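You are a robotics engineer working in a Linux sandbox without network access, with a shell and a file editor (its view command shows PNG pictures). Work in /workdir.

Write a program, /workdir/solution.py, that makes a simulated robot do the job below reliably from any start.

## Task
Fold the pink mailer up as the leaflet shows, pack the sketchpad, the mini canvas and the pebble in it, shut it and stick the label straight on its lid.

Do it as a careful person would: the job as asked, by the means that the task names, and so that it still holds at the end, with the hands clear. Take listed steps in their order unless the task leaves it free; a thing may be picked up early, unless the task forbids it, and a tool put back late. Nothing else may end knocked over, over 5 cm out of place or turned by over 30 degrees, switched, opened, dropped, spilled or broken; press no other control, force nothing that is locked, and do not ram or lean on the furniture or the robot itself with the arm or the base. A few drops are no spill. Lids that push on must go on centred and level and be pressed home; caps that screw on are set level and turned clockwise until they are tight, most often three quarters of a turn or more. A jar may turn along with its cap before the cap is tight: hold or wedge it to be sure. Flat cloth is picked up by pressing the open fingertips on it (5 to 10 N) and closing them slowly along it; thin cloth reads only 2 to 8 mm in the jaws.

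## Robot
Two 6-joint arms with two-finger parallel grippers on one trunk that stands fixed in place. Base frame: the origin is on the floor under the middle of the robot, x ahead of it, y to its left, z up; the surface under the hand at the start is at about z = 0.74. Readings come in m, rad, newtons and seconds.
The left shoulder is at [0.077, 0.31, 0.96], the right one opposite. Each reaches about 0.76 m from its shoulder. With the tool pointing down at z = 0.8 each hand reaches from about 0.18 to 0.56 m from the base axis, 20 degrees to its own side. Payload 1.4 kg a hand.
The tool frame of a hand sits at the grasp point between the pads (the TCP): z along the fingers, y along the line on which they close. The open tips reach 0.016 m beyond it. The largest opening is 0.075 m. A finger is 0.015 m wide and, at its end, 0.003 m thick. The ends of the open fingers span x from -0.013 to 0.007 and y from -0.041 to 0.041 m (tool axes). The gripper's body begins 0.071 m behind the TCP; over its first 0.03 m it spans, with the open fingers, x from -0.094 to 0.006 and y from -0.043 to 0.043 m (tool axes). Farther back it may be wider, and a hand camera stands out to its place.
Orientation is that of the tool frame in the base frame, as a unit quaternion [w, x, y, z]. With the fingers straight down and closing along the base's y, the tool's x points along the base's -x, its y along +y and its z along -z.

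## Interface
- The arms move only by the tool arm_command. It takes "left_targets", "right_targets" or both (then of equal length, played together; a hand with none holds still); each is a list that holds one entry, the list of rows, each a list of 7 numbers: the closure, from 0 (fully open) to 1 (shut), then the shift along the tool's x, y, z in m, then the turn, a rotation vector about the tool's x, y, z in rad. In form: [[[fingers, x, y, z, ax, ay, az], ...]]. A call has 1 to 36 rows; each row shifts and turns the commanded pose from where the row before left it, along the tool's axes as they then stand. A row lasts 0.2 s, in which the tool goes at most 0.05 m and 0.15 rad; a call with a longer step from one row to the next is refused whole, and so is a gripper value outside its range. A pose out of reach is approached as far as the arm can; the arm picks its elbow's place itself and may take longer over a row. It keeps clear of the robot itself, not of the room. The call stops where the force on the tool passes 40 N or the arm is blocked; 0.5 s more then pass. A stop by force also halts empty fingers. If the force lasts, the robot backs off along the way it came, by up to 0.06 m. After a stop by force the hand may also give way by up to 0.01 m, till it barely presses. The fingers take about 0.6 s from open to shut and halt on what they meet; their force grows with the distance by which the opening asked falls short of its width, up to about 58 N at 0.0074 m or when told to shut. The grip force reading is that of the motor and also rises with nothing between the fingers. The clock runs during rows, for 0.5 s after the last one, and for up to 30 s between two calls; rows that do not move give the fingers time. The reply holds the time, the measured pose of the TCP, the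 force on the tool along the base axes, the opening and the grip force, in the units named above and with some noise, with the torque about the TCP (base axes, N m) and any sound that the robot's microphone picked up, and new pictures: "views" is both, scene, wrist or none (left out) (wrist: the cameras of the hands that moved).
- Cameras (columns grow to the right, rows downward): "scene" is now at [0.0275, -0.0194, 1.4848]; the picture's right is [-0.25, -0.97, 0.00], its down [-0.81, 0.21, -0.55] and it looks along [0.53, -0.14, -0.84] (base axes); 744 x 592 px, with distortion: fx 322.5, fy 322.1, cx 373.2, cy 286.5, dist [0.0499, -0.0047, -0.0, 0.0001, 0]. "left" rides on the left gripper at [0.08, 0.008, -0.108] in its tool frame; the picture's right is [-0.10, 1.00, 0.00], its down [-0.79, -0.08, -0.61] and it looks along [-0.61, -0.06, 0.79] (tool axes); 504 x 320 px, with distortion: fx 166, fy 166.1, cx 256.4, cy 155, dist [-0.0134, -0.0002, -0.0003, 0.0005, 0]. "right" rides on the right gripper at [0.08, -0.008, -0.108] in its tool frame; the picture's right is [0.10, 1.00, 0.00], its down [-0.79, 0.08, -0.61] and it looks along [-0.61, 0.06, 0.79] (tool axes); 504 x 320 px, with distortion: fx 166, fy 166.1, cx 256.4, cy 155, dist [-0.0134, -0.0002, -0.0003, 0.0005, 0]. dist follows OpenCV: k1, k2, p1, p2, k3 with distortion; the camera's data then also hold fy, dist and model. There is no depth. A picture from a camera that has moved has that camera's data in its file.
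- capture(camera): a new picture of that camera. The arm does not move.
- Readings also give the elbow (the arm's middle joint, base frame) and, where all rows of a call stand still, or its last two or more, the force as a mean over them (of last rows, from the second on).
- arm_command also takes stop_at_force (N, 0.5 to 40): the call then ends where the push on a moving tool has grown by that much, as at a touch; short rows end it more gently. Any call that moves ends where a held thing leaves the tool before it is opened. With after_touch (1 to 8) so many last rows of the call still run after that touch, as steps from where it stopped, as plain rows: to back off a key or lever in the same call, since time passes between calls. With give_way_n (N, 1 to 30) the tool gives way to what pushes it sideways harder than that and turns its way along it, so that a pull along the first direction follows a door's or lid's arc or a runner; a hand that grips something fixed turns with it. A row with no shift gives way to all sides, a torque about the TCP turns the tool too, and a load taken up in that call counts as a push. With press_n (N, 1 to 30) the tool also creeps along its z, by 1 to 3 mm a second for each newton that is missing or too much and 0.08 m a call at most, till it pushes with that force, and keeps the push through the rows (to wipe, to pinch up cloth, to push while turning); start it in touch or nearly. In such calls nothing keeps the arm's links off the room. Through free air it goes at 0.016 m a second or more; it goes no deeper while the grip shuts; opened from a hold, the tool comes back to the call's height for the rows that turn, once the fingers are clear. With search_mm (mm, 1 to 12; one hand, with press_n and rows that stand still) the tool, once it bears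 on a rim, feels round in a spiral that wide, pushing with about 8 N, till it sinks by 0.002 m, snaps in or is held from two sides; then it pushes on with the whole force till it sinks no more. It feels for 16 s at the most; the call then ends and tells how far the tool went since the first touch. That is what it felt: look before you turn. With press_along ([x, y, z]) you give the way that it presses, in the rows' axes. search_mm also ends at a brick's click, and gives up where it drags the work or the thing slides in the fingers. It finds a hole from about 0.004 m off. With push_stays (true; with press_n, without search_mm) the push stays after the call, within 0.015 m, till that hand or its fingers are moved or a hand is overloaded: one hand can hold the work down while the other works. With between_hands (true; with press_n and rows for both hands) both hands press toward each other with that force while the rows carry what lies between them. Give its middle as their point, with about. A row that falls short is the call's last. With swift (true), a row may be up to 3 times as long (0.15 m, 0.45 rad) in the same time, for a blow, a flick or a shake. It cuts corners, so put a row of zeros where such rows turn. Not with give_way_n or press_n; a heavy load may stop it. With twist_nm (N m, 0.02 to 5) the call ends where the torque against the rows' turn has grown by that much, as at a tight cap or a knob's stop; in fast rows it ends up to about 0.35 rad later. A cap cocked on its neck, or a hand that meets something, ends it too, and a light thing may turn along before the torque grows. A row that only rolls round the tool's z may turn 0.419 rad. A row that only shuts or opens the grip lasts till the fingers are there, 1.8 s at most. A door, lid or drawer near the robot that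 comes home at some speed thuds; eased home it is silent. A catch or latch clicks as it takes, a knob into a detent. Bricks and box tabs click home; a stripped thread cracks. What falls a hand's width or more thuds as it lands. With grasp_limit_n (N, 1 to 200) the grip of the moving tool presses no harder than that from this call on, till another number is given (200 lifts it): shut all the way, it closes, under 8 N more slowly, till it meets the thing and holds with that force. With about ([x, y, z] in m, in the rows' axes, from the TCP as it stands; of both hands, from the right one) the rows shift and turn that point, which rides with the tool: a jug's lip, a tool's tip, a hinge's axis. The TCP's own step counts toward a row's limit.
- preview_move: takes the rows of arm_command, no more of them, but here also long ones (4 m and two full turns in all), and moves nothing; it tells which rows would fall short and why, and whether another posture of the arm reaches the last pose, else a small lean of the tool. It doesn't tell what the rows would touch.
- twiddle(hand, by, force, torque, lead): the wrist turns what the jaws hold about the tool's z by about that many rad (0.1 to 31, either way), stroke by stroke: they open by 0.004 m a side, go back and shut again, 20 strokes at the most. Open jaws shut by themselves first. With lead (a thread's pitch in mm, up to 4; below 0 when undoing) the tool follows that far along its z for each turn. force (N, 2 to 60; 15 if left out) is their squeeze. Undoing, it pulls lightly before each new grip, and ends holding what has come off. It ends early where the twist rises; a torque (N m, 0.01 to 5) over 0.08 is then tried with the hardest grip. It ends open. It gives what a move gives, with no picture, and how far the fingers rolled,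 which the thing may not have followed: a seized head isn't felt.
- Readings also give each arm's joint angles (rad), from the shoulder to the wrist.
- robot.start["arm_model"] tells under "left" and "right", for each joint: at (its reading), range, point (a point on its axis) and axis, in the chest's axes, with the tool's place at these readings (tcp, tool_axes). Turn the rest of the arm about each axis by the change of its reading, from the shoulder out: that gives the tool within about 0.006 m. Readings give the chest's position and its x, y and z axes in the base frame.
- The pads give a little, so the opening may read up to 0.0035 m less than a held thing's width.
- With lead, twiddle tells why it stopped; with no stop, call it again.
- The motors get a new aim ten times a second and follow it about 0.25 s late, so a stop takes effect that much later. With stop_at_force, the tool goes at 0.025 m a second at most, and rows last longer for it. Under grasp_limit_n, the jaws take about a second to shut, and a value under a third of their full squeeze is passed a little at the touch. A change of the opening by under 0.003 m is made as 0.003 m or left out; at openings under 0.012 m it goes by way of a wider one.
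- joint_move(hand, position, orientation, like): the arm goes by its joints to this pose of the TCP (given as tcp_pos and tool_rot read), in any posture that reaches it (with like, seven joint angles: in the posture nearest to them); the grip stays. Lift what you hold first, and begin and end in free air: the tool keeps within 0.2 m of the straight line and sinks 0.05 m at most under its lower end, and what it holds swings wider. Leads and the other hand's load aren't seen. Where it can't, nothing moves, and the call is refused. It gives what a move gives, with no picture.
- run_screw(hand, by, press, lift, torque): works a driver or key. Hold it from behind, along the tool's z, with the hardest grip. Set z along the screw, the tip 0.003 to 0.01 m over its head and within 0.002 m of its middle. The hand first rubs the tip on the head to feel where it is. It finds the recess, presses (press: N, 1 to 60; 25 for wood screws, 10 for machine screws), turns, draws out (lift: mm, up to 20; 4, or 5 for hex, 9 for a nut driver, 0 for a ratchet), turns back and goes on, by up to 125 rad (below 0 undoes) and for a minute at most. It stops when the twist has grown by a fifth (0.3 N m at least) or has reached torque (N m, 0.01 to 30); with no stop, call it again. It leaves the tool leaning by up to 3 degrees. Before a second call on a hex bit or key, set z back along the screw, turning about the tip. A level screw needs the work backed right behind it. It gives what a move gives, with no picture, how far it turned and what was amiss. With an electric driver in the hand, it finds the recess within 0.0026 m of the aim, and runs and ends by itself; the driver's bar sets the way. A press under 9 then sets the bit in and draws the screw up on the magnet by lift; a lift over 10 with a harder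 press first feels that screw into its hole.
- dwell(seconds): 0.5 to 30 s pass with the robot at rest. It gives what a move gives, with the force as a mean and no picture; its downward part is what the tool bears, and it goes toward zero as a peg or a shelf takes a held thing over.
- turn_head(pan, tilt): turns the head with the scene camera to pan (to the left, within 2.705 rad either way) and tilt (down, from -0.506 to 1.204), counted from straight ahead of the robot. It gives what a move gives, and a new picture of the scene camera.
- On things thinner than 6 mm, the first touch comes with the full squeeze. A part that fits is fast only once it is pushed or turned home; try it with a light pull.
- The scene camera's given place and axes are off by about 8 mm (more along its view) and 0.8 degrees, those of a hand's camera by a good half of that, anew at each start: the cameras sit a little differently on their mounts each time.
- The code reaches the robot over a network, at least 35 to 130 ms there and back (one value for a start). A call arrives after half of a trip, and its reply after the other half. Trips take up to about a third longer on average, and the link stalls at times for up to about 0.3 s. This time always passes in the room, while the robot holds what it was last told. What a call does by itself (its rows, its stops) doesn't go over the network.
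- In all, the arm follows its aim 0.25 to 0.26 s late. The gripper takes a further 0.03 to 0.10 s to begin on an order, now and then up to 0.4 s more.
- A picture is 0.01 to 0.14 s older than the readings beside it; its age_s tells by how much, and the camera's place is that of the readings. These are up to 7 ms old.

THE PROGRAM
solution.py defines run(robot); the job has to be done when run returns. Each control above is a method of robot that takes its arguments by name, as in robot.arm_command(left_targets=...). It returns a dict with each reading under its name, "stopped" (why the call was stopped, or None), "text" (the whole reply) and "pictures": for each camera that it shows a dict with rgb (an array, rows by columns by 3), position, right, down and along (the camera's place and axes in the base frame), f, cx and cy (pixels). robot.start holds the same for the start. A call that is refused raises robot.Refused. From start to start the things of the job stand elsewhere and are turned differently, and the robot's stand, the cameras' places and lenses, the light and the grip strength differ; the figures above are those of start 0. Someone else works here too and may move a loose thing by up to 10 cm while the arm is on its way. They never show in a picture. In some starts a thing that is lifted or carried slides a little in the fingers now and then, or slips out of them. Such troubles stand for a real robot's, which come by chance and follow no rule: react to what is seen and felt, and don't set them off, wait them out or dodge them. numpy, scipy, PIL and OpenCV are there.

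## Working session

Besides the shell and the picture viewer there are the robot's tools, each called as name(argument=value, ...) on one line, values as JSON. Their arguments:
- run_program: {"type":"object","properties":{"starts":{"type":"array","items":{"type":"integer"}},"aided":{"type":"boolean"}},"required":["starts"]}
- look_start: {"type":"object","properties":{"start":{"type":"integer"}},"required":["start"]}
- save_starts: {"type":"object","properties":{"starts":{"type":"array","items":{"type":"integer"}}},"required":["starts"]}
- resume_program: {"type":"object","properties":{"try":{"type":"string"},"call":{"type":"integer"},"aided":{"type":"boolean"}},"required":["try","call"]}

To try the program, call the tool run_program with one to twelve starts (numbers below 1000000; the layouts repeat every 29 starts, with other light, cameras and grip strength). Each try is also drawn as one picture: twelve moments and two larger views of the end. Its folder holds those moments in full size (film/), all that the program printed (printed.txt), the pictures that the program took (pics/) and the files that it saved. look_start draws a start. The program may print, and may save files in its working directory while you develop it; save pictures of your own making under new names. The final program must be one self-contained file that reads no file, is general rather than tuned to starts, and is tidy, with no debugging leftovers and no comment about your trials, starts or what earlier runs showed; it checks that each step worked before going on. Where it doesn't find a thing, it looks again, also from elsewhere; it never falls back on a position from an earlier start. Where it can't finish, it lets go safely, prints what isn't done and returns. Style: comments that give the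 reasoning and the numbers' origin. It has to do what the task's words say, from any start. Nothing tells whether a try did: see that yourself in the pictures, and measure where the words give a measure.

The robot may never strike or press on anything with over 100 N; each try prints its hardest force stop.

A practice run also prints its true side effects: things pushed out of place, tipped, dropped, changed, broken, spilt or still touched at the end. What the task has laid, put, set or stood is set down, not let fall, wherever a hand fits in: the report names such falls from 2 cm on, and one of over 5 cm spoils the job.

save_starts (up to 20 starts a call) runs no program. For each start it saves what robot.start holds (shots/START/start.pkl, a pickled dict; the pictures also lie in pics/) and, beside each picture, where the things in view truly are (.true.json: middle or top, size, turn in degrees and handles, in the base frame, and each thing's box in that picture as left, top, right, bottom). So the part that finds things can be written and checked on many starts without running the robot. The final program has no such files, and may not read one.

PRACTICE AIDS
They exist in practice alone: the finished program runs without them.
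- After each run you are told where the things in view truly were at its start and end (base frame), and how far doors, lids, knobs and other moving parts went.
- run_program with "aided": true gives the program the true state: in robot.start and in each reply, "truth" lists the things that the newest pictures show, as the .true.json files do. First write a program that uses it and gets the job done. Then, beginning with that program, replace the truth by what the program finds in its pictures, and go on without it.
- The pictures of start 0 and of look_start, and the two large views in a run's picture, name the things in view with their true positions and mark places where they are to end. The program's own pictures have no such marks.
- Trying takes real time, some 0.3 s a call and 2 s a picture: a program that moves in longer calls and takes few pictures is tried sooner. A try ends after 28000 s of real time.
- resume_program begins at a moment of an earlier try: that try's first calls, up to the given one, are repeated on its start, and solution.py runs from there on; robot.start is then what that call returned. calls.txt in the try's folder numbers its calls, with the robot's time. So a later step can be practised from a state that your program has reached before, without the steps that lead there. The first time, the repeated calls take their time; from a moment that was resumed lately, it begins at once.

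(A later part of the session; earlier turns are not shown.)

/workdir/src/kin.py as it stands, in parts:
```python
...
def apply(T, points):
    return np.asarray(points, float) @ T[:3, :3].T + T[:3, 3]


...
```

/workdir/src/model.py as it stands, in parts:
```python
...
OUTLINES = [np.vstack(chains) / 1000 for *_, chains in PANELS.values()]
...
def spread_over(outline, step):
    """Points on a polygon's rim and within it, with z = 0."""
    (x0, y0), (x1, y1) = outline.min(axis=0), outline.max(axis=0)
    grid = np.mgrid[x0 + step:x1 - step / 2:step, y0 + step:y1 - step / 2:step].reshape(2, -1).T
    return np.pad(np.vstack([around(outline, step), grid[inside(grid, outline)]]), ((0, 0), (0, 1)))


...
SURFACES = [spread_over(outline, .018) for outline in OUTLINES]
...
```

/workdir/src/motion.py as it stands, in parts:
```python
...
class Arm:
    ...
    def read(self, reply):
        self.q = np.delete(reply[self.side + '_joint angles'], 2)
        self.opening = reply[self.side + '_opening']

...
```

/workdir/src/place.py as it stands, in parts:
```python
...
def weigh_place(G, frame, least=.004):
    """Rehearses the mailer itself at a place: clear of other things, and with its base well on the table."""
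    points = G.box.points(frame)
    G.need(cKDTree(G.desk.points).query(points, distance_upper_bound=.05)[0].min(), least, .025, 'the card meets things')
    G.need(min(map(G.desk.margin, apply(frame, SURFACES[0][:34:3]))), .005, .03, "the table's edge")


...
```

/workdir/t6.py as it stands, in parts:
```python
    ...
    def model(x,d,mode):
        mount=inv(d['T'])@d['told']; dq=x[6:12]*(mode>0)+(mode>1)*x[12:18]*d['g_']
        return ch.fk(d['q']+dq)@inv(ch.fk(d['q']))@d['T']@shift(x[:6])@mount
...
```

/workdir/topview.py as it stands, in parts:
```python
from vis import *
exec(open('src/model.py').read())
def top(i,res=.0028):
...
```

```bash
cd /workdir && cat src/fold.py src/main.py
```

```text
# ------------------------------------------------------------------------------------------- creasing the flat blank
#
# Every crease springs back, so each flap is first bent well past the angle at which it is needed. Flat card offers
# nothing to grip: a hand stands astride the crease, one fingertip pressing the panel beside it and the other on the
# table beyond the flap, closes till it holds the flap by its edge, and rolls over the first fingertip.

EAR_LENGTH, INNER_LENGTH = .0557, .062


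def astride(G, s, X, Y, pitch):
    """Makes waypoints for a hand astride the crease at (s X, Y): the inner fingertip u beyond it, the hand leaning inwards.

    The push acts at the inner fingertip, or with share 0 between the two.
    """
    def W(u, lean, gap, up=0, force=0, share=1, **pace):
        # A leaning finger touches with a corner, which lifts the middle of its end.
        Z = CARD + .003 * sin(max(lean, 0)) + .008 * abs(sin(pitch)) * cos(lean) + up
        w = way(G.box.frame, [s * (X + u), Y, Z], FRONT, (-s * lean, pitch), (-s, 0, 0), gap, push=downward(force), **pace)
        across = np.array([0, (share - 1) * w.at[1], 0])
        w.tip, w.at = w.tip @ pose(p=across), w.at + across
        return w

    G.need(G.desk.margin(apply(G.box.frame, [s * (X + .07), Y, 0])), .008, .025, "the table's edge")
    return W


def unhand(G, arm, W, lean):
    G.move(arm, W(-.004, lean - 5, OPEN, force=10), W(-.004, 15, OPEN, force=4), W(-.009, 0, OPEN, .008))


def first_stroke(G, arm, W, size, lean):
    """Lifts a flat flap. The jaws close by position, since friction at the pressed tips would stall a light grip."""
    u = (size - OPEN) / 2 - .001
    G.move(arm, W(u, -4, OPEN, .015), W(u, -4, OPEN, speed=.04), W(u, -4, OPEN, force=16, share=0),
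           W(-.004, -4, size + .004, force=18, share=.4, grip=size - .001, speed=.03, wait=2), squeeze=HARD)
    G.move(arm, W(-.003, -3, size + .002, force=20, grip=0, wait=2), squeeze=10)
    held = size if G.rehearsing else arm.opening
    G.move(arm, W(-.003, 8, held, force=20, grip=0, turn=.25), W(-.003, lean, held - .004, force=15, grip=0, turn=.5))
    unhand(G, arm, W, lean)


def lift_flap(G, arm, s, pitch):
    """Bends an inner side wall up a little, so that a finger can get under the side flap later."""
    # Between ears that stand, the gripper's body only fits if the fingers are near the front.
    W = astride(G, s, .1631, -.035 * (max(G.box.angle[ear(t, s)] for t in WALL) > 30), pitch)
    G.jump(arm, W(-.007, 0, OPEN, .075, wait=1))
    look(G, arm, loose={('inner', s): 3})
    G.box.expect({('inner', s): 6}, {('inner', s): 18})
    first_stroke(G, arm, W, INNER_LENGTH, 47)
    G.move(arm, W(-.009, 0, OPEN, .075, wait=1))
    check(G, arm, .006)


def raise_ear(G, arm, s, t, pitch):
    """Strokes an ear up till it slides between the pads, then bends it to about 145 degrees, after which it rests at 80."""
    name, W = ear(t, s), astride(G, s, .09, t * .085, pitch)
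    G.jump(arm, W(-.009, 0, OPEN, .075, wait=1))
    look(G, arm, loose={name: 5})
    G.box.expect({name: 8}, {name: 79}, {name: 55}, {name: 28})
    if G.box.angle[name] < 10:
        first_stroke(G, arm, W, EAR_LENGTH, 58)
    else:
        G.move(arm, W(-.009, 0, OPEN, .012))
    for stroke in range(1 if G.rehearsing else 4):
        G.move(arm, W(-.009, 0, OPEN, speed=.04), W(-.009, 0, OPEN, force=20),
               W(-.009, 0, .008 if stroke else .056, force=20, grip=0, speed=.03, wait=3), squeeze=9)
        held = .045 if G.rehearsing else arm.opening
        if held < .02:
            break
        G.move(arm, W(-.008, 0, held, force=20, grip=0), W(-.006, 58, held - .006, force=16, grip=0, turn=.55))
        by_its_faces = arm.opening < .01
        unhand(G, arm, W, 58)
        if by_its_faces:
            break
    G.move(arm, W(-.003, 0, CARD, force=12, grip=0), W(-.003, 44, CARD, force=16, grip=0, turn=.5, wait=1), squeeze=HARD)
    G.move(arm, W(-.003, 22, .012, force=8), W(-.004, -5, .014, force=3), W(-.012, -5, .05, .006), W(-.012, -5, .05, .075, wait=1))
    check(G, arm, .008)


def flat_jobs(box):
    """What is left to do on the flat blank: (step, its arguments after the arm), the side flaps first."""
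    flaps = [(lift_flap, (s,)) for s in (1, -1) if box.angle['inner', s] < 11 and not hooked(box, s)]
    return flaps + [(raise_ear, (s, t)) for s in (1, -1) for t in (1, -1) if box.angle[ear(t, s)] < 66]


def flat_job(G, step, where):
    G.do(step, [(arm, *where, pitch) for arm in G.arms[::-1] for pitch in PITCHES])


def crease_blank(G):
    """Does one of these jobs: where the blank lies, if there is room for it, or else after moving the blank."""
    jobs = flat_jobs(G.box)
    for job in jobs:
        if G.ease_of(flat_job, *job, floor=.6):
            return flat_job(G, *job)
    if max(G.box.angle[ear(t, s)] for t in WALL for s in WALL) > 60:
        return arrange(G, (.41, -.22, -90), lambda G: flat_job(G, *jobs[0]))
    G.do(flat_job, [job for job in jobs if job[0] is raise_ear])


# ------------------------------------------------------------------------------------------------------ the side flaps

def creased(box, s):
    return box.angle['top', s] + box.angle['inner', s] > 42


def hooked(box, s):
    return box.angle['outer', s] > 32 or creased(box, s)


def on_outer(outer, r=.0632, off=0):
    """The point r up an outer wall that is raised by so many degrees, and off it outwards, in the terms of at_side."""
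    return [0, CARD / 2] + r * np.array([-cos(outer), sin(outer)]) - off * np.array([sin(outer), cos(outer)])


def hold_base(G, arm, X, lean):
    def W(up, **pace):
        return way(G.box.frame, [X, 0, .004 + up], FRONT, lean, gap=0, **pace)

    G.jump(arm, W(.09))
    G.move(arm, W(.015), W(0, speed=.04), W(0, push=downward(16)))
    arm.let_go = lambda: G.move(arm, W(.005), W(.1))


def hook_flap(G, arm, s, pitch):
    """Gets a finger under the side flap's lifted edge and swings the flap up past upright; it then rests at 44 degrees."""
    def W(u, Z, lean, **pace):
        return way(G.box.frame, [s * (.0931 + u), 0, Z + .008 * abs(sin(pitch))], FRONT, (s * lean, pitch), (s, 0, 0), .035, **pace)

    G.jump(arm, W(.15, .075, 40, wait=1))
    look(G, arm, loose={('inner', s): 4, ('outer', s): 3})
    G.box.expect({('outer', s): 7, ('inner', s): 4}, {('outer', s): 43}, {('outer', s): 22})
    arc = [W(*polar(.108, a) + (0, CARD / 2), 40 - a / 8, push=(-2 * s * sin(a), 0, 2 * cos(a)), speed=.1) for a in range(12, 109, 12)]
    G.move(arm, W(.15, .015, 40), W(.145, .008, 40, speed=.05), W(.11, .008, 40, speed=.06), *arc,
           W(.02, .115, 25, speed=.1), W(.06, .13, 30), W(.11, .14, 35, wait=1))
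    check(G, arm)


def crease_top(G, arm, s, pitch, lean):
    """Breaks the crease at the top of an outer wall. It is the stiffer of the two there and would stay straight in the roll.

    The jaws slide down over the inner wall and grip right up to that crease, so that a turn of the hand bends it alone.
    """
    W = at_side(G.box, s, -.03, pitch)

    def V(outer, slope, gap, out=0, force=0, **pace):
        middle, across = on_outer(outer) + out * np.array([-cos(slope), sin(slope)]), polar(gap / 2, 90 - slope)
        return W(middle + across, middle - across, force, share=.5, **pace)

    outer = G.box.angle['outer', s]
    G.jump(arm, V(outer, outer + 12, .045, .09, wait=1))
    look(G, arm, loose={('outer', s): 4, ('inner', s): 4})
    outer = G.box.angle['outer', s]
    G.box.expect({('outer', s): 8, ('top', s): 6, ('inner', s): 6}, {('outer', s): 20, ('top', s): 48, ('inner', s): 16},
                 {('outer', s): 10, ('top', s): 5, ('inner', s): 30})
    G.move(arm, V(outer, outer + 10, .045, .04), V(outer, outer + 8, .036, .012, speed=.08, wait=1))
    G.move(arm, G.trimmed(arm, V(outer, outer + 6, .036, -.001, speed=.04)))
    G.clasp(arm, 0, 30)
    G.move(arm, *[V(outer + u * (12 - outer), outer + 6 + u * (84 + lean - outer), CARD, -.001 * (1 - u), 5 * u, grip=0, turn=.5)
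                  for u in (.25, .5, .75, 1)])
    G.say('bend', arm)  #dev
    G.move(arm, V(24, 108, CARD, force=3, grip=0), V(24, 92, CARD, grip=0, turn=.5), V(24, 92, .035), V(24, 80, .04, .1, wait=1),
           squeeze=HARD)
    check(G, arm, .008)


def hook_left(G):
    G.do(hold_base, [(G.right, X, (lean, pitch)) for X, lean in ((.04, 15), (.065, 30)) for pitch in PITCHES[:4]])
    G.do(hook_flap, [(G.left, -1, pitch) for pitch in PITCHES])
    G.release(G.right)


def crease_side(G, s, arms):
    G.do(crease_top, [(arm, s, pitch, lean) for arm in arms for lean in (32, 26) for pitch in (-8, -15, -22, -30)])


# ------------------------------------------------------------------------------------------- the front and back walls

def raise_wall(G, arm, s, t, first, last, keep):
    """Bends a wall up by its ear in strokes, in each of which the hand's pitch goes from first to last.

    With keep, the hand stays on the ear with the wall upright; else the wall is left resting at about 35 degrees.
    """
    box, name = G.box, WALL[t]
    loose = {name: 6, ear(t, s): 6}

    def W(*where, **pace):
        return on_ear(box.frame, s, t, *where, **pace)

    def V(angle, *where, **pace):
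        return W(angle, first - t * (angle - start), *where, **pace)

    G.jump(arm, W(box.angle[name], -5, .06, .045, wait=1))
    look(G, arm, loose=loose)
    G.move(arm, W(box.angle[name], first / 2, .035, .045))
    for stroke in range(4):
        start = box.angle[name]
        bend = min(98, start + abs(last - first))
        # The card lags the hand by some 4 degrees, and the lid's weight takes 7 from where the back wall rests.
        rest = max(start, rest_after(bend - 4) - 7 * (t > 0))
        box.expect(loose, {name: rest})
        G.move(arm, V(start, 0, .025, speed=.08), V(start, wait=1),
               *[V(a, push=downward(6), turn=.5) for a in np.linspace(start, bend, 5)[1:]])
        G.say('stroke', arm)  #dev
        if keep and bend > 92:
            box.bend({name: 91, ear(t, -1): 86, ear(t, 1): 89})
            arm.let_go = lambda: G.move(arm, V(bend - 4), V(bend - 4, 0, .025), V(bend - 4, .05, .03), W(90, -25, .1, .03))
            return
        G.move(arm, *[V(a, push=downward(3)) for a in np.linspace(bend, rest + 2, 3)[1:]], V(rest), V(rest, 0, .025))
        box.bend({name: rest})
        if not keep and (rest > 33 or stroke == 3):
            G.move(arm, V(rest, .03, .045), W(rest, -5, .06, .045, wait=1))
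            return check(G, arm, .006)
        sight(G, arm, loose=loose)
    raise Trouble('the back wall does not come upright')


def hold_ear(G, arm, s, pitch):
    """Takes the upright back wall over by its other ear."""
    def W(wall, *where, **pace):
        return on_ear(G.box.frame, s, 1, wall, pitch + 90 - wall, *where, **pace)

    G.jump(arm, W(90, .07, .045, wait=1))
    look(G, arm, loose={'front': 3, 'back': 3, ear(1, s): 5, ('outer', s): 4, 'lid': 3})
    G.move(arm, W(90, .03, .03), W(90, 0, .025, speed=.08), W(90, wait=1), W(95, push=downward(12)))
    arm.let_go = lambda: G.move(arm, W(91), W(91, 0, .025), W(91, .09, .03))


def capture(G, arm, s, tilt):
    """Holds both walls upright with one hand, its fingertips on the top edges of the two ears of one side.

    One fingertip presses on the front ear's edge towards the wall's crease, so that it doesn't slip, and drags the front
    wall up; then the other one lands on the back ear.
    """
    box = G.box

    def edge(t, wall):
        out = .024 * cos(box.angle[ear(t, s)]) * np.interp(wall, (70, 92), (1, .4))
        return np.r_[s * (.0905 + out), on_wall(t, wall, .024, .061)]

    def W(a, b, **pace):
        return pair(box.frame, a, b, (s, 0, 0), (s * tilt, 0, 0), **pace)

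    def V(wall, off=0, force=0, up=0, **pace):
        # The fingertip is 21 degrees ahead of the wall, as seen from the crease.
        radial, onward = np.r_[0, polar(1, 159 - wall)], np.r_[0, polar(1, 69 - wall)]
        p = edge(-1, wall) + off * radial + up * UP
        return W(p, p + np.r_[0, polar(gap, 8)], push=.08 * max(0, wall - start) * onward - force * radial, **pace)

    gap, start = length(edge(1, 92) - edge(-1, 92)), box.angle['front']
    G.jump(arm, V(start, .012, up=.03, wait=1))
    look(G, arm, loose={'front': 4, 'back': 3, ear(-1, s): 4, ear(1, s): 4})
    start = box.angle['front']
    G.move(arm, V(start, .012), V(start, speed=.04), V(start, force=4, speed=.03), V(start + 15, force=7, speed=.05),
           *[V(wall, force=8, speed=.06) for wall in np.linspace(start + 15, 92, 4)[1:]])
    G.say('one', arm)  #dev
    # A finger that has missed the edge sinks by as much as it was to push.
    if not G.rehearsing and arm.lag[2] < -.006 and not FAKE:
        raise Trouble('the finger has slipped off the front ear')
    a, b = edge(-1, 92), edge(1, 92)
    G.move(arm, W(a, b, share=.2, push=(0, 2, -14), turn=.3), W(a, b, share=.5, push=downward(20), grip=gap - .005))
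    box.bend({'front': 90, 'back': 90, **{ear(t, side): 86 if side == s else 81 for t in WALL for side in WALL}})
    arm.let_go = lambda: withdraw(G, arm, OPEN, .08)


def roll_side(G, arm, s, pitch):
    """Raises an outer wall, rolls the inner one over the ears, and presses on the ridge till the tabs click."""
    box, W = G.box, at_side(G.box, s, -.015, pitch)
    flap = ('outer', s), ('top', s), ('inner', s)

    def inner_tip(p, gap, lean, *push, **pace):
        return W(p, p - polar(gap, lean), *push, **pace)

    def outer_tip(q, gap, lean, *push, **pace):
        return W(q + polar(gap, lean), q, *push, **pace)

    def under(outer, r, *push, **pace):
        return inner_tip(on_outer(outer, r, .005), .001, np.interp(outer, (30, 100), (48, 25)), *push, grip=0, **pace)

    def ridge(Z, *push, **pace):
        return W([.007, Z], [.005, Z], *push, share=.5, grip=0, **pace)

    G.jump(arm, inner_tip((-.11, .075), .04, 45, wait=1))
    look(G, arm, loose={'front': 4, 'back': 4, flap[0]: 6, flap[1]: 4, flap[2]: 4})
    if min(box.angle['front'], box.angle['back']) < 80:
        raise Trouble('the walls have fallen back')
    box.expect(dict.fromkeys(flap, 8), dict.fromkeys(flap, 90), dict(zip(flap, (45, 55, 45))), dict(zip(flap, (45, 50, 15))))
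    # The shut fingers lift the outer wall from below and bend it past upright, so that it comes to rest half up.
    G.move(arm, inner_tip((-.1, .04), .001, 48), inner_tip((-.085, .012), .001, 48), inner_tip((-.075, .006), .001, 48, speed=.04),
           inner_tip((-.05, .006), .001, 48, speed=.06), *[under(a, .05, 3, a - 90, speed=.08) for a in (25, 45, 65, 85, 102)],
           under(70, .052), under(45, .055), inner_tip((-.06, .05), .001, 42), inner_tip((-.045, .072), .04, 42, wait=1))
    G.say('rest', arm)  #dev
    # One finger now pushes the outer wall up and the other one the inner wall over; the hand turns upright and goes down.
    G.move(arm, outer_tip(on_outer(50, .056, .006), .04, 42, 2, 20, speed=.08), outer_tip(on_outer(70, .052, .002), .04, 40, 4, 10, speed=.08),
           outer_tip(on_outer(90, .05, .0015), .036, 35, 5, 20, speed=.08), outer_tip(on_outer(90, .044, .002), .036, 14, 4, 60, speed=.08),
           outer_tip(on_outer(90, .03, .002), .036, 0, 3, 90, speed=.08), outer_tip(on_outer(90, .016, .002), .036, 0, speed=.08),
           W([.0083, .016], [-.0015, .016], share=.8, grip=0, wait=3))
    G.say('shut', arm)  #dev
    G.move(arm, W([.016, .016], [-.004, .016], share=.5, wait=1), W([.016, .082], [-.004, .082], share=.5), ridge(.082, wait=1),
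           ridge(.069, speed=.03), ridge(.068, 20, wait=2), ridge(.069), ridge(.09), W([.02, .12], [-.02, .12], share=.5, wait=1))
    check(G, arm)
    if G.rehearsing or 'click' in G.heard or FAKE:
        box.locked = (*box.locked, s)
        box.bend(dict.fromkeys((*flap, ear(-1, s), ear(1, s), 'front', 'back'), 90))


def raise_front(G):
    G.do(raise_wall, [(G.right, 1, -1, first, last, False) for first, last in ((-35, 25), (-30, 25), (-25, 25), (-20, 25), (-25, 18))])


def lock_left(G):
    """The walls only stay up once a side is locked, so the right hand keeps them up while the left one rolls its side."""
    left, right = G.arms
    G.do(raise_wall, [(right, 1, 1, first, -42, True) for first in (25, 20, 15)])
    G.box.expect({'front': 8, 'back': 8}, {'front': 40, 'back': 38})
    G.do(hold_ear, [(left, -1, pitch) for pitch in (-33, -38, -43)])
    G.do(capture, [(right, 1, tilt) for tilt in (0, 6, 12)])
    for _ in range(2):
        G.do(roll_side, [(left, -1, pitch) for pitch in (-18, -25, -32)])
        if -1 in G.box.locked:
            return G.release(right)
    raise Trouble('the left side has not clicked')


def lock_right(G):
    if not hooked(G.box, 1):
        G.do(hook_flap, [(G.right, 1, pitch) for pitch in (-16, -8, -24, 0)])
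    if hooked(G.box, 1) and not creased(G.box, 1):
        crease_side(G, 1, [G.right])
    if creased(G.box, 1):
        G.do(roll_side, [(G.right, 1, pitch) for pitch in (-22, -30, -15)])


# ----------------------------------------------------------------------------------------------------------- the job

def next_step(G):
    """The first thing that the state of the job still calls for: (what it is, how often it may be tried, the step).

    The places wished for are those at which both arms reach that step best.
    """
    box = G.box
    if -1 not in box.locked:
        if flat_jobs(box):
            return 'creasing the blank', 16, crease_blank
        if not hooked(box, -1):
            return 'raising the left flap', 4, lambda G: arrange(G, (.42, -.15, -85), hook_left)
        if not creased(box, -1):
            return 'creasing the left flap', 4, lambda G: arrange(G, (.42, -.15, -90), lambda G: crease_side(G, -1, G.arms))
        if box.angle['front'] < 28:
            return 'raising the front wall', 5, lambda G: arrange(G, (.425, -.14, -80), raise_front)
        return 'locking the left side', 5, lambda G: arrange(G, (.4, -.12, -128), lock_left)
    if 1 not in box.locked:
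        return 'locking the right side', 6, lambda G: with_holder(G, -1, (.42, -.15, -90), lock_right, (-25, -32))
    return None


def let_go(G):
    """Takes both hands off whatever they hold or touch."""
    for arm in G.arms:
        try:
            if arm.let_go:
                G.release(arm)
            elif apply(arm.tcp, TIP)[2] < TABLE + .17:
                arm.rebase(arm.grip)
                withdraw(G, arm, min(OPEN, arm.opening + .02), .05)
        except Trouble as trouble:
            print('  letting go:', trouble)


def regroup(G):
    """After trouble: lets go, and finds out anew where the mailer is and how it has been left."""
    let_go(G)
    find_mailer(G, 60)
    x, y, _ = G.box.place
    G.do(overview, [(G.right, x - dx, y - dy, lean) for dy in (.12, .2) for dx in (.05, .1) for lean in (-20, 0)])
    check(G, G.right)


def run(robot):
    G, tries, lost = Rig(robot), collections.Counter(), survey
    G, tries, lost = begin(G, tries, lost)  #dev
    while True:
        what, allowed, step = ('looking round', 12, lost) if lost else next_step(G) or (None, 0, None)
        G.mark(what, tries, lost)  #dev
        if step is None:
            return print('done')
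        tries[what] += 1
        if tries[what] > allowed:
            let_go(G)
            return print('not done: stuck at', what)
        G.heard = ''
        try:
            step(G)
            lost = None
        except Trouble as trouble:
            print(f'{what}: {trouble}')
            lost = lost or regroup
```

```bash
cd /workdir && cat src/dev.py dry.py lg.sh; cat lab.py
```

```text
import pickle, time, builtins, os
_LOG=open('log.txt','w'); _T0=time.time(); INFO={}; FAKE=False; STATE=None; STOP_AT=None; SAY=True
def print(*a):
    _LOG.write(' '.join(str(x) for x in a)+'\n'); _LOG.flush()
def f3(v, k=1000): return '[' + ' '.join('%.0f' % (k * x) for x in v) + ']'
TRUE={'front wall':'front','back wall':'back','lid':'lid','tuck flap':'tuck'}
for _w,_s in(('left',-1),('right',1)):
    for _a,_b in {'front ear':'front ear','back ear':'back ear','outer wall':'outer','wall top':'top','inner wall':'inner','lid wing':'wing'}.items(): TRUE[_w+' '+_a]=(_b,_s)
def short(n): return n if isinstance(n,str) else 'LR'[n[1]>0]+''.join(w[0] for w in n[0].split())
class Rec:
    def __init__(S,robot):
        S._r=robot; S.start=robot.start; S.Refused=robot.Refused; S._f=open('rec.pkl','wb'); S.tr={}; S.n=0; S.t=0; S.fresh=set(); S._log('start',{},robot.start)
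    def _log(S,n,k,r):
        d={a:b for a,b in r.items() if a!='pictures'}; S.t=r.get('t',S.t)
        d['pictures']={c:{a:b for a,b in p.items() if a!='rgb'} for c,p in r.get('pictures',{}).items()}
        for t in r.get('truth') or []: S.tr[t['name']]=t
        if d['pictures']: S.fresh={TRUE[t['name'][12:]] for t in r.get('truth') or [] if t['name'][12:] in TRUE}
        if not FAKE: pickle.dump((S.n,n,k,d),S._f); S._f.flush()
    def __getattr__(S,n):
        f=getattr(S._r,n)
        def g(**k):
            r=f(**k); S.n+=1; S._log(n,k,r); return r
        return g
def true_angles(G): return {TRUE[k[12:]]:t['now'] for k,t in G.robot.tr.items() if k[12:] in TRUE and 'now' in t}
def true_place(G):
    m=G.robot.tr.get('pink mailer'); return None if m is None else np.array([*m['centre'][:2],m['yaw']])
def trace(G,a,reply):
    M=G.box.frame; R=M[:3,:3].T; tip=apply(a.tcp,a.aim.at)
    snd=[l for l in reply['text'].split('\n') if not l.startswith(('t:','left','right','chest','head'))]
    print(' .%d'%G.robot.n,a.side[0],f3(apply(inv(M),tip)),'e',f3(R@a.lag),f3(R@rotvec(a.tcp[:3,:3]@a.aim.tip[:3,:3].T),57.3),'F',f3(R@reply[a.side+'_force'],1),'g%.1f/%.0f'%(a.opening*1000,reply[a.side+'_finger_force']),' '.join(snd)[:130])
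def _arg(a):
    if isinstance(a,Arm): return a.side[0].upper()
    if callable(a): return a.__name__
    if isinstance(a,(np.ndarray,tuple)): return '('+' '.join(map(_arg,a))+')'
    return a if isinstance(a,str) else '%.3g'%a
def trace_choice(G,step,best):
    if not G.rehearsing: print('>',step.__name__,*map(_arg,best),'ease %.2f'%G.ease_of(step,*best),G.why if G.ease_of(step,*best)<1 else '')
def trace_route(G,arm,route,most):
    if most<-.004: print('ROUTE',arm.side,G.robot.n,'%.0f mm'%(most*1000),len(set(route)))
def trace_look(G,arm,view,fit,loose,good,d9):
    ta=true_angles(G); m=true_place(G); b=G.box; fresh=G.robot.fresh
    d=f3(b.place*[1,1,.001]) if m is None else 'dm[%.0f %.0f %.0f]'%((b.place[0]-m[0])*1000,(b.place[1]-m[1])*1000,wrap(b.place[2]-m[2]))
    print('look%d'%G.robot.n,'s' if arm is None else arm.side[0],'' if good else 'BAD','%d/%d'%(fit.hits,fit.misses),d,'d'+f3(d9[6:]*[1,1,.001]),
          ' '.join('%s=%.0f'%(short(n),b.angle[n])+('(%.0f)'%ta[n] if n in fresh else '') for n in NAMES[1:] if n in loose or (n in fresh and abs(ta[n]-b.angle[n])>7)))
    im=cv2.resize(view.rgb[...,::-1].astype(np.uint8),None,fx=1.5,fy=1.5,interpolation=cv2.INTER_CUBIC)
    for p,h,ms in zip(*INFO.get((fit.hits,fit.misses),([],[],[]))): cv2.circle(im,tuple(np.round(((p+.5)*1.5-.5)*16).astype(int).tolist()),16,(0,255,255) if h else (0,0,255) if ms else (255,0,0),-1,cv2.LINE_AA,4)
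    INFO.clear(); cv2.imwrite('look%03d.jpg'%G.robot.n,im)
def trace_find(view,name,top,share):
    t=_G[0].robot.tr.get(name) if _G else None
    print('find',_G[0].robot.n if _G else '',name,'%.2f'%share,f3(top[:3,3]),'%.0f'%heading_of(top),'' if t is None else 'err'+f3(top[:2,3]-t['centre'][:2])+'%.0f'%wrap(heading_of(top)-t['yaw'],90))
def trace_chart(G,rgb,grid):
    im=np.ascontiguousarray(rgb[...,::-1].astype(np.uint8)); px=lambda P:np.round((np.asarray(P)[:,:2]-grid[0,0])/.005).astype(np.int32)
    cv2.polylines(im,[px(G.desk.outline)],True,(255,255,255),1)
    for n,c in G.desk.clouds.items():
        for p in px(c): cv2.circle(im,tuple(p.tolist()),0,{'leaflet':(255,0,0),'board':(0,255,255),'clutter':(0,0,255)}.get(n,(255,0,255)),-1)
    cv2.imwrite('chart.png',np.rot90(im[:,50:250])[:,::-1])
def _say(G,txt,*arms):
    if G.rehearsing or FAKE or not SAY or not G.robot.tr: return
    o={}
    for a in arms:
        G.robot.capture(camera=a.side); ta=true_angles(G); o.update({short(n):round(ta[n]) for n in G.robot.fresh if abs(ta[n]-G.box.angle[n])>4})
    m=G.robot.tr['pink mailer']; print(txt,' '.join('%s=%s'%kv for kv in sorted(o.items())),'dm'+f3((true_place(G)-G.box.place)*[1,1,.001]),'tilt %d'%m['tilt'] if m['tilt']>1 else '')
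Rig.say=_say
_G=[]; _MK=open('marks.pkl','wb')
class Stop(Exception): pass
def _mark(G,name,tries=None,lost=None):
    if G.rehearsing: return
    arms=[{k:(vars(v) if k=='aim' else None if k=='let_go' else v) for k,v in vars(a).items()} for a in G.arms]
    extra={k:v for k,v in vars(G).items() if k not in('robot','left','right','arms','box','desk')}
    pickle.dump(dict(name=name,n=G.robot.n,arms=arms,box=vars(G.box),desk=vars(G.desk),extra=extra,tr=G.robot.tr,tries=dict(tries or {}),lost=lost and lost.__name__),_MK); _MK.flush()
    print('== %s | call %d t %.0f real %.0f'%(name,G.robot.n,G.robot.t,time.time()-_T0),f3(G.box.place*[1,1,.001]))
    if STOP_AT and name and STOP_AT in name: raise Stop
Rig.mark=_mark
_Rig_init=Rig.__init__
def _init(G,robot):
    global FAKE
    FAKE=type(robot).__name__=='Fake'
    if STATE:
        pic=dict(rgb=np.zeros((9,9,3)),along=[0,0,1],right=[1,0,0],position=[0,0,0],f=1,cx=1,cy=1)
        robot.start['pictures']=dict(left=pic,right=pic)
        for d in STATE['arms']:
            robot.start.setdefault(d['side']+'_opening',d['opening']); robot.start.setdefault(d['side']+'_joint angles',np.insert(d['q'],2,0))
    _Rig_init(G,Rec(robot)); _G.append(G)
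Rig.__init__=_init
def begin(G,tries,lost):
    if STATE:
        for a,d in zip(G.arms,STATE['arms']):
            vars(a).update(d); a.aim=Way(None,TIP,0); vars(a.aim).update(d['aim'])
            if FAKE: G.robot._r.T[a.side]=a.told
            if a.hold: a.let_go=side_release(G,a,*a.hold)
        vars(G.box).update(STATE['box']); vars(G.desk).update(STATE['desk']); vars(G).update(STATE['extra']); G.robot.tr=dict(STATE['tr'],**({} if FAKE else G.robot.tr))
        G.robot.n=STATE['n']; lost=STATE['lost'] and globals()[STATE['lost']]
    return G,tries,lost
def fake_survey(G):
    if G.desk.outline is not None: return
    t=G.robot.tr; G.box.place=true_place(G); view=View(G.robot.start['pictures']['scene'])
    for n,k in KINDS.items(): G.desk.note(n,pose(spin(t[n]['yaw']),[*t[n]['centre'][:2],TABLE+(LABEL_HEIGHT if n=='label' else BOARD+k.height)]))
    G.desk.board=G.desk.things['label']@pose(p=[0,-.069,0]); chart_table(G,view)
    x0=G.desk.outline[:,0].min(); G.desk.outline=np.float32([[x0,-.9],[x0,G.desk.outline[:,1].max()],[1,G.desk.outline[:,1].max()],[1,-.9]])
    G.desk.put('board',apply(G.desk.board,block(.16,.36,-.076,-.075,step=.015)))
    G.desk.put('leaflet',[(x0+.47,y,TABLE+z) for y in np.arange(-.4,.1,.015) for z in np.arange(0,.3,.04)])
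    G.desk.put('clutter',[(x,-.68,TABLE+z) for x in np.arange(.3,.8,.015) for z in (0,.05)])
_run=run
def run(robot):
    import traceback
    try: _run(robot)
    except Stop: pass
    except Exception: print('CRASH',traceback.format_exc()[-900:])
"""Kinematics-only stand-in for the robot: checks reach of a program offline. dry.py START -> dry/START/log.txt"""
import sys, pickle, json, os, time
exec(open('/workdir/src/kin.py').read())
def truth(i):
    return list({x['name']:x for c in ['scene','left','right'] for x in json.load(open(f'/workdir/shots/{i}/pics/000_{c}.true.json'))['things']}.values())
class Fake:
    class Refused(Exception): pass
    def __init__(S,i):
        S.start=pickle.load(open(f'/workdir/shots/{i}/start.pkl','rb')); S.start['truth']=truth(i); S.t=0
        S.T={k:linkage(s,np.delete(S.start[k+'_joint angles'],2)).tool for k,s in (('left',-1),('right',1))}; S.g=dict(left=.075,right=.075)
    def reply(S):
        r=dict(S.start,stopped=None,text='',t=S.t,pictures={})
        for k,s in (('left',-1),('right',1)): r[k+'_joint angles']=np.insert(joints(s,S.T[k]),2,0).tolist(); r[k+'_opening']=S.g[k]
        return r
    def arm_command(S,left_targets=None,right_targets=None,**k):
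        for s,rows in (('left',left_targets),('right',right_targets)):
            for row in rows[0] if rows else []:
                assert length(np.array(row[1:4]))<=.05 and length(np.array(row[4:]))<=.15
                S.T[s]=S.T[s]@pose(rot(row[4:]),row[1:4]); S.g[s]=.075*(1-row[0])
        S.t+=.6+.2*len((left_targets or right_targets)[0]); return S.reply()
    def __getattr__(S,n): return lambda **k: S.reply()
if __name__=='__main__':
    i=int(sys.argv[1]); os.makedirs(f'/workdir/dry/{i}',exist_ok=True); os.chdir(f'/workdir/dry/{i}')
    g={}; exec(compile(open('/workdir/solution.py').read(),'solution.py','exec'),g)
    if len(sys.argv)>2:
        import cProfile,pstats; cProfile.run('g["run"](Fake(i))','prof'); pstats.Stats('prof').sort_stats('tottime').print_stats(14)
    else: g['run'](Fake(i))
#!/bin/bash
# lg.sh [N]: the newest run's log without the per-move lines; lg.sh A B: per-move lines of calls A..B
cd /workdir; r=${R:-$(ls -d runs/*|tail -1)}
if [ $# = 2 ]; then awk -v a=$1 -v b=$2 '/^ \./{n=substr($1,2)+0} n>=a&&n<=b' $r/log.txt | cut -c1-${W:-130}
else grep -v '^ \.' $r/log.txt | cut -c1-${W:-150} | tail -n ${1:-200}; fi
"""offline helpers: pictures of aided runs with their truth"""
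import glob,json,pickle,re,sys,time
for f in ('kin','motion','model','sight'): exec(open(f'/workdir/src/{f}.py').read())
from montage import montage
np.set_printoptions(precision=1,suppress=True,linewidth=150)
TRUE={'front wall':'front','back wall':'back','lid':'lid','tuck flap':'tuck'}
for w,s in(('left',-1),('right',1)):
    for a,b in {'front ear':'front ear','back ear':'back ear','outer wall':'outer','wall top':'top','inner wall':'inner','lid wing':'wing'}.items(): TRUE[w+' '+a]=(b,s)
def load(run):
    f=open(run+'/rec.pkl','rb'); o=[]
    while True:
        try: o.append(pickle.load(f))
        except EOFError: return o
def pic(fn):
    c=json.load(open(fn.replace('.png','.json'))); c['rgb']=cv2.imread(fn)[...,::-1].copy(); return c
def shots(run,ang=None):
    """yields (file, camera, reply, mailer truth, angles, which angles are fresh)"""
    files=sorted(glob.glob(run+'/pics/*.png')); ang=np.zeros(len(NAMES)) if ang is None else ang; m=None
    js=[json.load(open(f.replace('.png','.json'))) for f in files]; used=set()
    last={}
    for n,k,r in load(run):
        last.update(r); r=dict(last,truth=r.get('truth'),pictures=r['pictures'])
        fresh=np.zeros(len(NAMES),bool)
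        for t in r.get('truth') or []:
            if t['name']=='pink mailer': m=t
            if 'now' in t and t['name'][12:] in TRUE: i=NAMES.index(TRUE[t['name'][12:]]); ang[i]=t['now']; fresh[i]=True
        for c,p in r['pictures'].items():
            for f,j in zip(files,js):
                if f not in used and f.endswith(c+'.png') and np.allclose(j['position'],p['position'],atol=2e-4) and abs(j.get('age_s',0)-p.get('age_s',j.get('age_s',0)))<2e-3:
                    used.add(f); yield f,c,r,m,ang.copy(),fresh; break
def overlay(v,info,z=2):
    im=cv2.resize(v.rgb[...,::-1].astype(np.uint8),None,fx=z,fy=z,interpolation=cv2.INTER_CUBIC)
    if info is not None:
        for p,h in zip(info[1],info[2]): cv2.circle(im,tuple(np.round(((p+.5)*z-.5)*16).astype(int)),20,(0,255,255) if h else (255,0,0),-1,cv2.LINE_AA,4)
    return im
def mount(run,c):
    r=load(run)[0][2]; p=r['pictures'].get(c)
    if p is None: return mount(glob.glob('/workdir/runs/027_'+run.split('_')[-1])[0],c)
    return inv(read_pose(r,c))@pose(axes(p['along'],x=p['right']),p['position'])
```

```bash
cd /workdir && python3 - <<'E'
import re
s=open('src/model.py').read()
s=s.replace("""    (x0, y0), (x1, y1) = outline.min(axis=0), outline.max(axis=0)
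    grid = np.mgrid[x0 + step:x1 - step / 2:step, y0 + step:y1 - step / 2:step].reshape(2, -1).T
""","""    lines = [np.arange(low + step, high - step / 2, step) for low, high in zip(outline.min(axis=0), outline.max(axis=0))]
    grid = np.dstack(np.meshgrid(*lines)).reshape(-1, 2)
""")
open('src/model.py','w').write(s)
s=open('src/place.py').read()
s=s.replace("apply(frame, SURFACES[0][:34:3])","apply(frame, spread_over(OUTLINES[0], 1))")
open('src/place.py','w').write(s)
E
./mk.py && time python3 dry.py 7; grep -v '^ \.' dry/7/log.txt | cut -c1-150
```

```text
built 1923
== looking round | call 0 t 0 real 0 [450 -150 -90]
> overview L 0.369 -0.096 25 ease 1.00 
> overview R 0.429 -0.196 0 ease 0.97 a joint ends
== creasing the blank | call 8 t 28 real 0 [429 -146 -77]
> lift_flap R 1 0 ease 1.00 
== creasing the blank | call 14 t 43 real 0 [429 -146 -77]
> lift_flap R -1 -8 ease 1.00 
== creasing the blank | call 20 t 56 real 1 [429 -146 -77]
> raise_ear R 1 1 -16 ease 1.00 
== creasing the blank | call 28 t 77 real 1 [429 -146 -77]
> raise_ear R 1 -1 0 ease 1.00 
== creasing the blank | call 36 t 98 real 1 [429 -146 -77]
> raise_ear R -1 1 -16 ease 1.00 
== creasing the blank | call 44 t 120 real 1 [429 -146 -77]
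> raise_ear R -1 -1 0 ease 0.72 the table's edge
== raising the left flap | call 52 t 141 real 1 [429 -146 -77]
> bring_there (0.429 -0.146 -77) ease 1.00 
> hold_base R 0.04 (15 0) ease 1.00 
> hook_flap L -1 0 ease 1.00 
== creasing the left flap | call 57 t 160 real 2 [429 -146 -77]
CRASH ^^^^^^^^^^^
  File "solution.py", line 540, in choose
    ease = self.ease_of(step, *options[k], floor=max(least, score + costs[k]))
  File "solution.py", line 521, in ease_of
    step(self, *arguments)
    ~~~~^^^^^^^^^^^^^^^^^^
  File "solution.py", line 1569, in crease_top
    G.jump(arm, V(outer, outer + 12, .045, .09, wait=1))
                ~^^^^^^^^^^^^^^^^^^^^^^^^^^^^^^^^^^^^^^
  File "solution.py", line 1566, in V
    return W(middle + across, middle - across, force, share=.5, **pace)
  File "solution.py", line 1276, in W
    return pair(box.frame, a, b, FRONT, (0, pitch, 0), push=force * np.array([-s * cos(slope), 0, -sin(slope)]), **pace)
  File "solution.py", line 348, in pair
    R = R @ rot([0, -math.radians(np.dot(lean, unit(R[:2, 0]))), 0])
                                  ~~~~~~^^^^^^^^^^^^^^^^^^^^^^
ValueError: shapes (3,) and (2,) not aligned: 3 (dim 0) != 2 (dim 0)

real	0m2.262s
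user	0m2.278s
sys	0m0.139s
```

```bash
cd /workdir && grep -n -A16 'def pair' src_064/motion.py; cat src_064/shut.py src_064/label.py; cat exp.py
```

```text
40:def pair(F, a, b, cam, lean, share=0, grip=None, push=(0, 0, 0), **pace):
41-    """The waypoint with one fingertip at a and the other at b; the push acts at that share of the way from a to b."""
42-    a, b = np.asarray(a, float), np.asarray(b, float)
43-    gap, line = np.linalg.norm(b - a), unit(b - a)
44-    R = axes(np.cross(line, cam) * -np.sign(np.cross(line, cam)[2]), x=np.cross(np.cross(line, cam), line))
45-    R = R @ rot([0, -np.radians(np.dot(lean, unit(np.r_[R[:2, 0], 0]))), 0])
46-    return Way(F @ pose(R, a + share * (b - a)), TIP + [0, (share - .5) * gap * np.sign(R[:, 1] @ line), 0],
47-               gap if grip is None else grip, F[:3, :3] @ np.asarray(push, float), **pace)
48-
49-class Arm:
50-    """One arm. Poses are where the hand really is, as far as that is known; only cmd is in the motors' own terms."""
51-    def __init__(self, side, start):
52-        self.side = side
53-        chest = pose(np.array(start['chest axes']).T, start['chest position'])
54-        self.motors, self.chain = (Chain(start['arm_model'][side], chest) for _ in range(2))
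55-        self.mount, self.offsets = mount_of(start, side), []
56-        self.read(start)

def on_lid(lid, along, depth=0):
    """(Y, Z) of the point so far along the lid from its hinge and so deep on its inner side."""
    return np.array([.059 - along * sin(lid) - depth * cos(lid), .064 + along * cos(lid) - depth * sin(lid)])

def on_wing(s, lid, wing, along, r, off):
    return np.r_[s * (.082 + r * cos(wing) + off * sin(wing)), on_lid(lid, along, r * sin(wing) - off * cos(wing))]

def on_tuck(lid, tuck, r, off=0):
    return on_lid(lid, .1151 + r * cos(tuck) + off * sin(tuck), r * sin(tuck) - off * cos(tuck))

def glance(G, A, s, lean):
    """Looks at the box from beside its lid."""
    G.jump(A, way(G.box.frame, [s * .17, .04, .15], FRONT, (s * lean, 0)))
    look(G, A, .006, loose={'lid': 3, 'tuck': 6, ('wing', -s): 6})

def sweep(first, last):
    """The wing's angles on its way, each with the lid's yield and the force that it takes there."""
    fresh = first < 15
    return [dict(wing=a, lid=fresh * np.interp(a, (0, 24, 50, 90), (2, 12, 7, 0)), speed=.07,
                 force=np.interp(a, (0, 24, 50, 100), (2, 5.5, 4, 3.5) if fresh else (1, 2, 3, 3.5)))
            for a in np.linspace(first, last, 2 + round((last - first) / 14))]

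def fold_wing(G, A, s, lean, pitch=0):
    box = G.box
    def W(wing, off=.005, r=.042, force=0, up=0, lid=0, **k):
        return way(box.frame, on_wing(s, box.angle['lid'] + lid, wing, .048 + up, r, off), FRONT,
                   (s * lean, np.interp(wing, (50, 105), (pitch, -18))), gap=0,
                   push=force * np.array([-s * sin(wing), -cos(wing), 0]), **k)
    glance(G, A, s, lean)
    w0 = box.angle['wing', s]
    G.move(A, W(w0, .025, .085, up=.03), W(w0, .022, speed=.1), *[W(**k) for k in sweep(w0, 126)], W(126, force=5, wait=1))
    G.say('wing', A.side)
    G.move(A, W(95), W(60, .008), W(50, .03, up=.03), W(40, .05, .06, up=.06))
    box.angle['wing', s] = 62
    look(G, A, .004, loose={'lid': 3, ('wing', s): 10}, guesses=[{('wing', s): a} for a in (62, 35, 0)])

def fold_tuck(G, A, s, slant, last):
    box = G.box
    def W(lid, tuck, gap=0, back=0, **k):
        F = box.frame @ pose(rot([np.radians(lid + tuck), 0, 0]), [s * .056, *on_tuck(lid, tuck, .02)])
        return Way(F @ pose(axes([-s * cos(slant), 0, -sin(slant)], x=[0, 0, -1])), TIP + [0, 0, back], gap, **k)
    glance(G, A, s, 45)
    lid = box.angle['lid']
    G.jump(A, W(lid, 0, back=.11))
    G.move(A, W(lid, 0, .05, .09, wait=1), squeeze=200)
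    G.move(A, W(lid, 0, .045, .04, wait=1))
    G.move(A, trimmed(G, A, W(lid, 0, .045, speed=.1)))
    G.clasp(A, 0)
    G.move(A, *[W(lid - 6 * u, last * u, turn=.55) for u in np.linspace(0, 1, 7)[1:]])
    G.say('tuck', A.side)
    rest = rest_after(last)
    G.move(A, W(lid, (rest + last) / 2), W(lid, rest), W(lid, rest, .03), W(lid, rest, .03, .1))
    G.say('tuck rest', A.side)
    box.angle['tuck'] = rest

def at_pinch(box, s, lean, twist, lid, X, depth, gap, along, push=(0, 0, 0), **k):
    """The waypoint with the front finger's pad so deep on the lid's inner side and the other finger behind the lid."""
    F = box.frame @ pose(rot([0, 0, math.radians(s * twist)]), [s * X, *on_lid(lid, along, depth)])
    w = way(F, [0, 0, 0], (-s, 0, 0), (s * lean, 0), FRONT, gap, **k)
    w.push = box.frame[:3, :3] @ np.asarray(push, float)
    return w

def pinch_wing(G, A, s, lean, twist, tight=.014):
    box = G.box
    def W(wing, off=.005, r=.04, force=0, lid=0, up=0, **k):
        return at_pinch(box, s, lean, twist, box.angle['lid'] + lid, .082 + r * cos(wing) + off * sin(wing), r * sin(wing) - off * cos(wing), .062,
                        np.interp(wing, (40, 100), (.054, .064)) + up, force * np.array([-s * sin(wing), -cos(wing), 0]), **k)
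    w0 = box.angle['wing', s]
    G.jump(A, W(w0, .015, .085, up=.05))
    G.move(A, W(w0, .015, .085, up=.045, wait=1), squeeze=200)
    look(G, A, .006, loose={'lid': 3, 'tuck': 6, ('wing', -s): 6, ('wing', s): 6})
    w0, lid = box.angle['wing', s], box.angle['lid']
    V = lambda X, depth, gap, along=.064, **k: at_pinch(box, s, lean, twist, lid, X, depth, gap, along, **k)
    G.move(A, W(w0, .022, .07, up=.02), W(w0, .022, speed=.1), *[W(**k) for k in sweep(w0, 108)], V(.066, .042, .046, push=(-3 * s, 0, 0), wait=1),
           V(.048, .037, .038, push=(-6 * s, 0, 0), speed=.06, wait=1))
    G.say('narrow', A.side)
    G.move(A, V(.042, tight - .0015, tight, speed=.05, wait=2))
    G.say('pinched', A.side)
    G.move(A, V(.05, .036, .046, speed=.08), V(.062, .064, OPEN, speed=.1), V(.1, .064, OPEN, .08), V(.14, .064, OPEN, .11, wait=1))
    G.say('rest', A.side)
    box.angle['wing', s] = 92

def pinch_tuck(G, A, X, cam, lean):
    box = G.box
    def V(depth, gap, along, lid=0, **k):
        return way(box.frame, [X, *on_lid(box.angle['lid'] + lid, along, depth)], (cam, 0, 0), (lean, 0), FRONT, gap, **k)
    def W(tuck, off=.003, r=.04, force=0, gap=OPEN, **k):
        return V(r * sin(tuck) - off * cos(tuck), gap, .1151 + r * cos(tuck) + off * sin(tuck), push=force * np.array([0, -cos(tuck), -sin(tuck)]), **k)
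    G.jump(A, W(45, .04))
    G.move(A, W(45, .035, wait=1), squeeze=200)
    G.move(A, W(45, .012, speed=.1), *[W(a, force=f, lid=l, speed=.07) for a, f, l in ((55, 1, 0), (80, 3, 3), (100, 5, 0), (120, 7, 0))],
           W(135, force=8, speed=.06, wait=1))
    G.say('down', A.side)
    G.move(A, W(135, force=7, gap=.04, wait=1))
    G.say('narrow', A.side)
    G.move(A, V(.015, .018, .075, push=DOWNWARD(5), speed=.06), V(.002, .004, .07, grip=0, push=DOWNWARD(2), wait=3))
    G.say('pinched', A.side)
    G.move(A, V(.03, .04, .085, speed=.08), V(.045, .06, .115, speed=.08), V(.045, .06, .16, wait=1))
    G.say('rest', A.side)
    box.angle['tuck'] = 94

def pack(G, A, name, turn, pitch, X, Y, off=0):
    place, width = G.items[name]
    def W(F, up, gap, **k):
        return way(F, [0, -off, .0035 + .005 * sin(pitch) + up], FRONT, (0, -pitch), gap=gap, **k)
    F = on_table(*place[:2], place[2] + turn) @ pose(p=[0, 0, .006])
    slot = lambda: G.box.frame @ pose(p=[X, Y, CARD])
    G.jump(A, W(F, .1, OPEN))
    G.move(A, W(F, .03, width + .02), W(F, .022, width + .02, speed=.08, wait=1), squeeze=200)
    G.move(A, trimmed(G, A, W(F, 0, width + .02, speed=.04)))
    G.clasp(A, 0, 15)
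    G.move(A, W(F, .03, 0, speed=.1), W(F, .14, 0))
    if not G.rehearsing and not G.robot.fake and A.opening < .04: return print("missed")
    G.jump(A, W(slot(), .11, 0))
    G.move(A, W(slot(), .09, 0, wait=1))
    look(G, A, .008, loose={'lid': 5})
    G.move(A, W(slot(), .075, 0, wait=1))
    G.move(A, trimmed(G, A, W(slot(), .026, 0, speed=.08)), W(slot(), 0, 0, speed=.04, push=DOWNWARD(2)))
    G.clasp(A, width + .007)
    G.move(A, W(slot(), .03, width + .007, speed=.08), W(slot(), .11, width + .007))
    G.say('packed', A.side)
    if not G.rehearsing: print(name, f3(apply(inv(G.robot.mailer()), G.robot.tr[name]['centre'])), G.robot.tr[name]['yaw'] - G.box.place[2])

def shut_lid(G, A, X, cam, lean, r=.024):
    """One fingertip on the lid's back and the other on the tuck flap, which it bends till it passes inside the front wall."""
    box = G.box
    def W(lid, tuck, off=0, up=0, force=0, **k):
        q = on_tuck(lid, tuck, r, .002) + [0, up]
        return pair(box.frame, np.r_[X, q + [r * sin(tuck) + .003 + off, 0]], np.r_[X, q], (cam, 0, 0), (lean, 0, 0), .5, push=DOWNWARD(force), **k)
    def wedge(lid, tuck, force, **k):
        p, q = on_lid(lid, .1151 - r, -.002), on_tuck(lid, tuck, r, .002)
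        return pair(box.frame, np.r_[X, p], np.r_[X, q], (cam, 0, 0), (lean, 0, 0), .5, push=DOWNWARD(force), speed=.07, turn=.45, **k)
    def V(lid, along, pitch, gap=OPEN, off=0, **k):
        p = on_lid(lid, along, -.002 - off)
        return pair(box.frame, np.r_[X, p], np.r_[X, p - polar(gap, -pitch)], (cam, 0, 0), (lean, 0, 0), **k)
    lid, tuck = box.angle['lid'], box.angle['tuck']
    G.jump(A, W(lid, tuck, .025, .055))
    G.move(A, W(lid, tuck, .025, .05, wait=1), squeeze=200)
    look(G, A, .006, loose={'lid': 3, 'tuck': 2, ('wing', -1): 4, ('wing', 1): 4})
    lid = box.angle['lid']
    G.move(A, W(lid, tuck, .025, .012), *[W(lid + a, t, o, force=f, speed=.06) for a, t, o, f in ((0, tuck, .025, 0), (4, 70, .02, 3), (8, 95, .012, 5), (10, 115, .003, 6.5))],
           wedge(lid + 12, 126, 7, wait=1))
    G.say('down', A.side)
    G.move(A, *[wedge(a, 126, f) for a, f in ((20, 8), (30, 6))])
    G.say('30', A.side)
    G.move(A, wedge(42, 128, 4), wedge(54, 128, 3))
    G.say('54', A.side)
    G.move(A, wedge(62, 128, 3), wedge(72, 124, 3))
    G.say('72', A.side)
    G.move(A, V(74, .088, -30, .04, push=DOWNWARD(3), speed=.05), V(78, .088, -12, .05, push=DOWNWARD(3), speed=.05))
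    G.say('78', A.side)
    G.move(A, V(90, .088, -8, .05, push=DOWNWARD(5), speed=.04), V(90, .088, -8, .05, push=DOWNWARD(12), wait=2))
    G.say('shut', A.side)
    G.move(A, V(90, .088, -8, .05, off=.003, speed=.05), V(90, .088, -8, .05, off=.03, speed=.05), V(90, .088, -8, .05, off=.12))
    G.say('left', A.side)
    box.angle.update({'lid': 90, 'tuck': 90, ('wing', -1): 90, ('wing', 1): 90})

def at_label(F, spot, heading, tilt, cam, gap=0, back=0, up=0, **k):
    """The waypoint with the jaws across the label's faces at spot; the fingers head so many degrees left of its long axis."""
    ahead = np.array([-sin(heading), cos(heading), 0])
    z = ahead * cos(tilt) - [0, 0, sin(tilt)]
    return Way(F @ pose(axes(z, x=cam * np.cross([0, 0, 1], ahead)), np.r_[spot, up] - back * ahead), TIP, gap, **k)

def pick_label(G, A, F, spot, heading, tilt, cam):
    W = lambda *a, **k: at_label(F, spot, heading, tilt, cam, *a, **k)
    G.jump(A, W(.03, .07, .06))
    G.move(A, W(.03, .04, .004, wait=1), squeeze=200)
    G.say('before', A.side)
    G.move(A, trimmed(G, A, W(.03, speed=.06)))
    G.say('at', A.side)
    G.clasp(A, 0, 15)
    G.say('grip', A.side, 'scene')
    pull = lambda y, z, **k: at_label(F @ pose(p=[0, y, z]), spot, heading, tilt, cam, **k)
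    G.move(A, pull(-.015, .006, speed=.03))
    G.say('pull', A.side, 'scene')
    G.move(A, pull(-.07, .02, speed=.05))
    G.say('off', A.side, 'scene')
    G.move(A, pull(-.07, .08))
@guarded
def run(robot):
    G=begin(robot); L,R=G.arms; G.quiet=True; G.robot.label=1
    def lay(G,flip,tilt):
        F=G.box.frame@pose(rot([0,0,math.radians(flip-6)]),[.02,0,.066])
        W=lambda up,gap=0,back=0,**k: at_label(F,(.018,-.03),65,tilt,-1,gap,back,up,**k)
        G.jump(L,W(.1)); G.move(L,W(.055,wait=1)); G.say('hover','left','scene')
        if not G.rehearsing and not G.robot.fake:
            t=G.robot.tr['label']; M=G.robot.mailer(); e=apply(M,[.02,0,0])-t['centre']; d=0
            print('err',f3(e),d,t); F[:2,3]+=e[:2]; F[:3,:3]=rot([0,0,math.radians(d)])@F[:3,:3]
        G.move(L,W(.055,wait=1)); G.say('hover','left','scene')
        G.move(L,W(.025,speed=.04)); G.say('25','left','scene')
        G.move(L,W(.008,speed=.04)); G.say('8','left','scene')
        P=lambda X,Y,up,**k: way(G.box.frame,[X,Y,.066+up],(1,0,0),(25,0),gap=0,**k)
        sy=cos(flip)
        G.jump(R,P(.03,.015*sy,.1)); G.move(R,P(.03,.015*sy,.04,wait=1)); G.say('over','right')
        G.move(R,P(.03,.015*sy,.012),P(.03,.015*sy,0,speed=.03),P(.03,.015*sy,0,push=DOWNWARD(8))); G.say('pressed','left','right')
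        G.clasp(L,.012); G.say('opened','left')
        G.move(L,W(.012,.012,.04,speed=.03)); G.say('drawn','left','right')
        G.move(L,W(.06,.012,.07)); G.move(R,P(.03,.015*sy,.005),P(.03,.015*sy,.07)); G.say('free','right','scene'); G.mark('laid')
    G.first(lay,[(f,t) for t in (20,25) for f in (205,215,225)])
```

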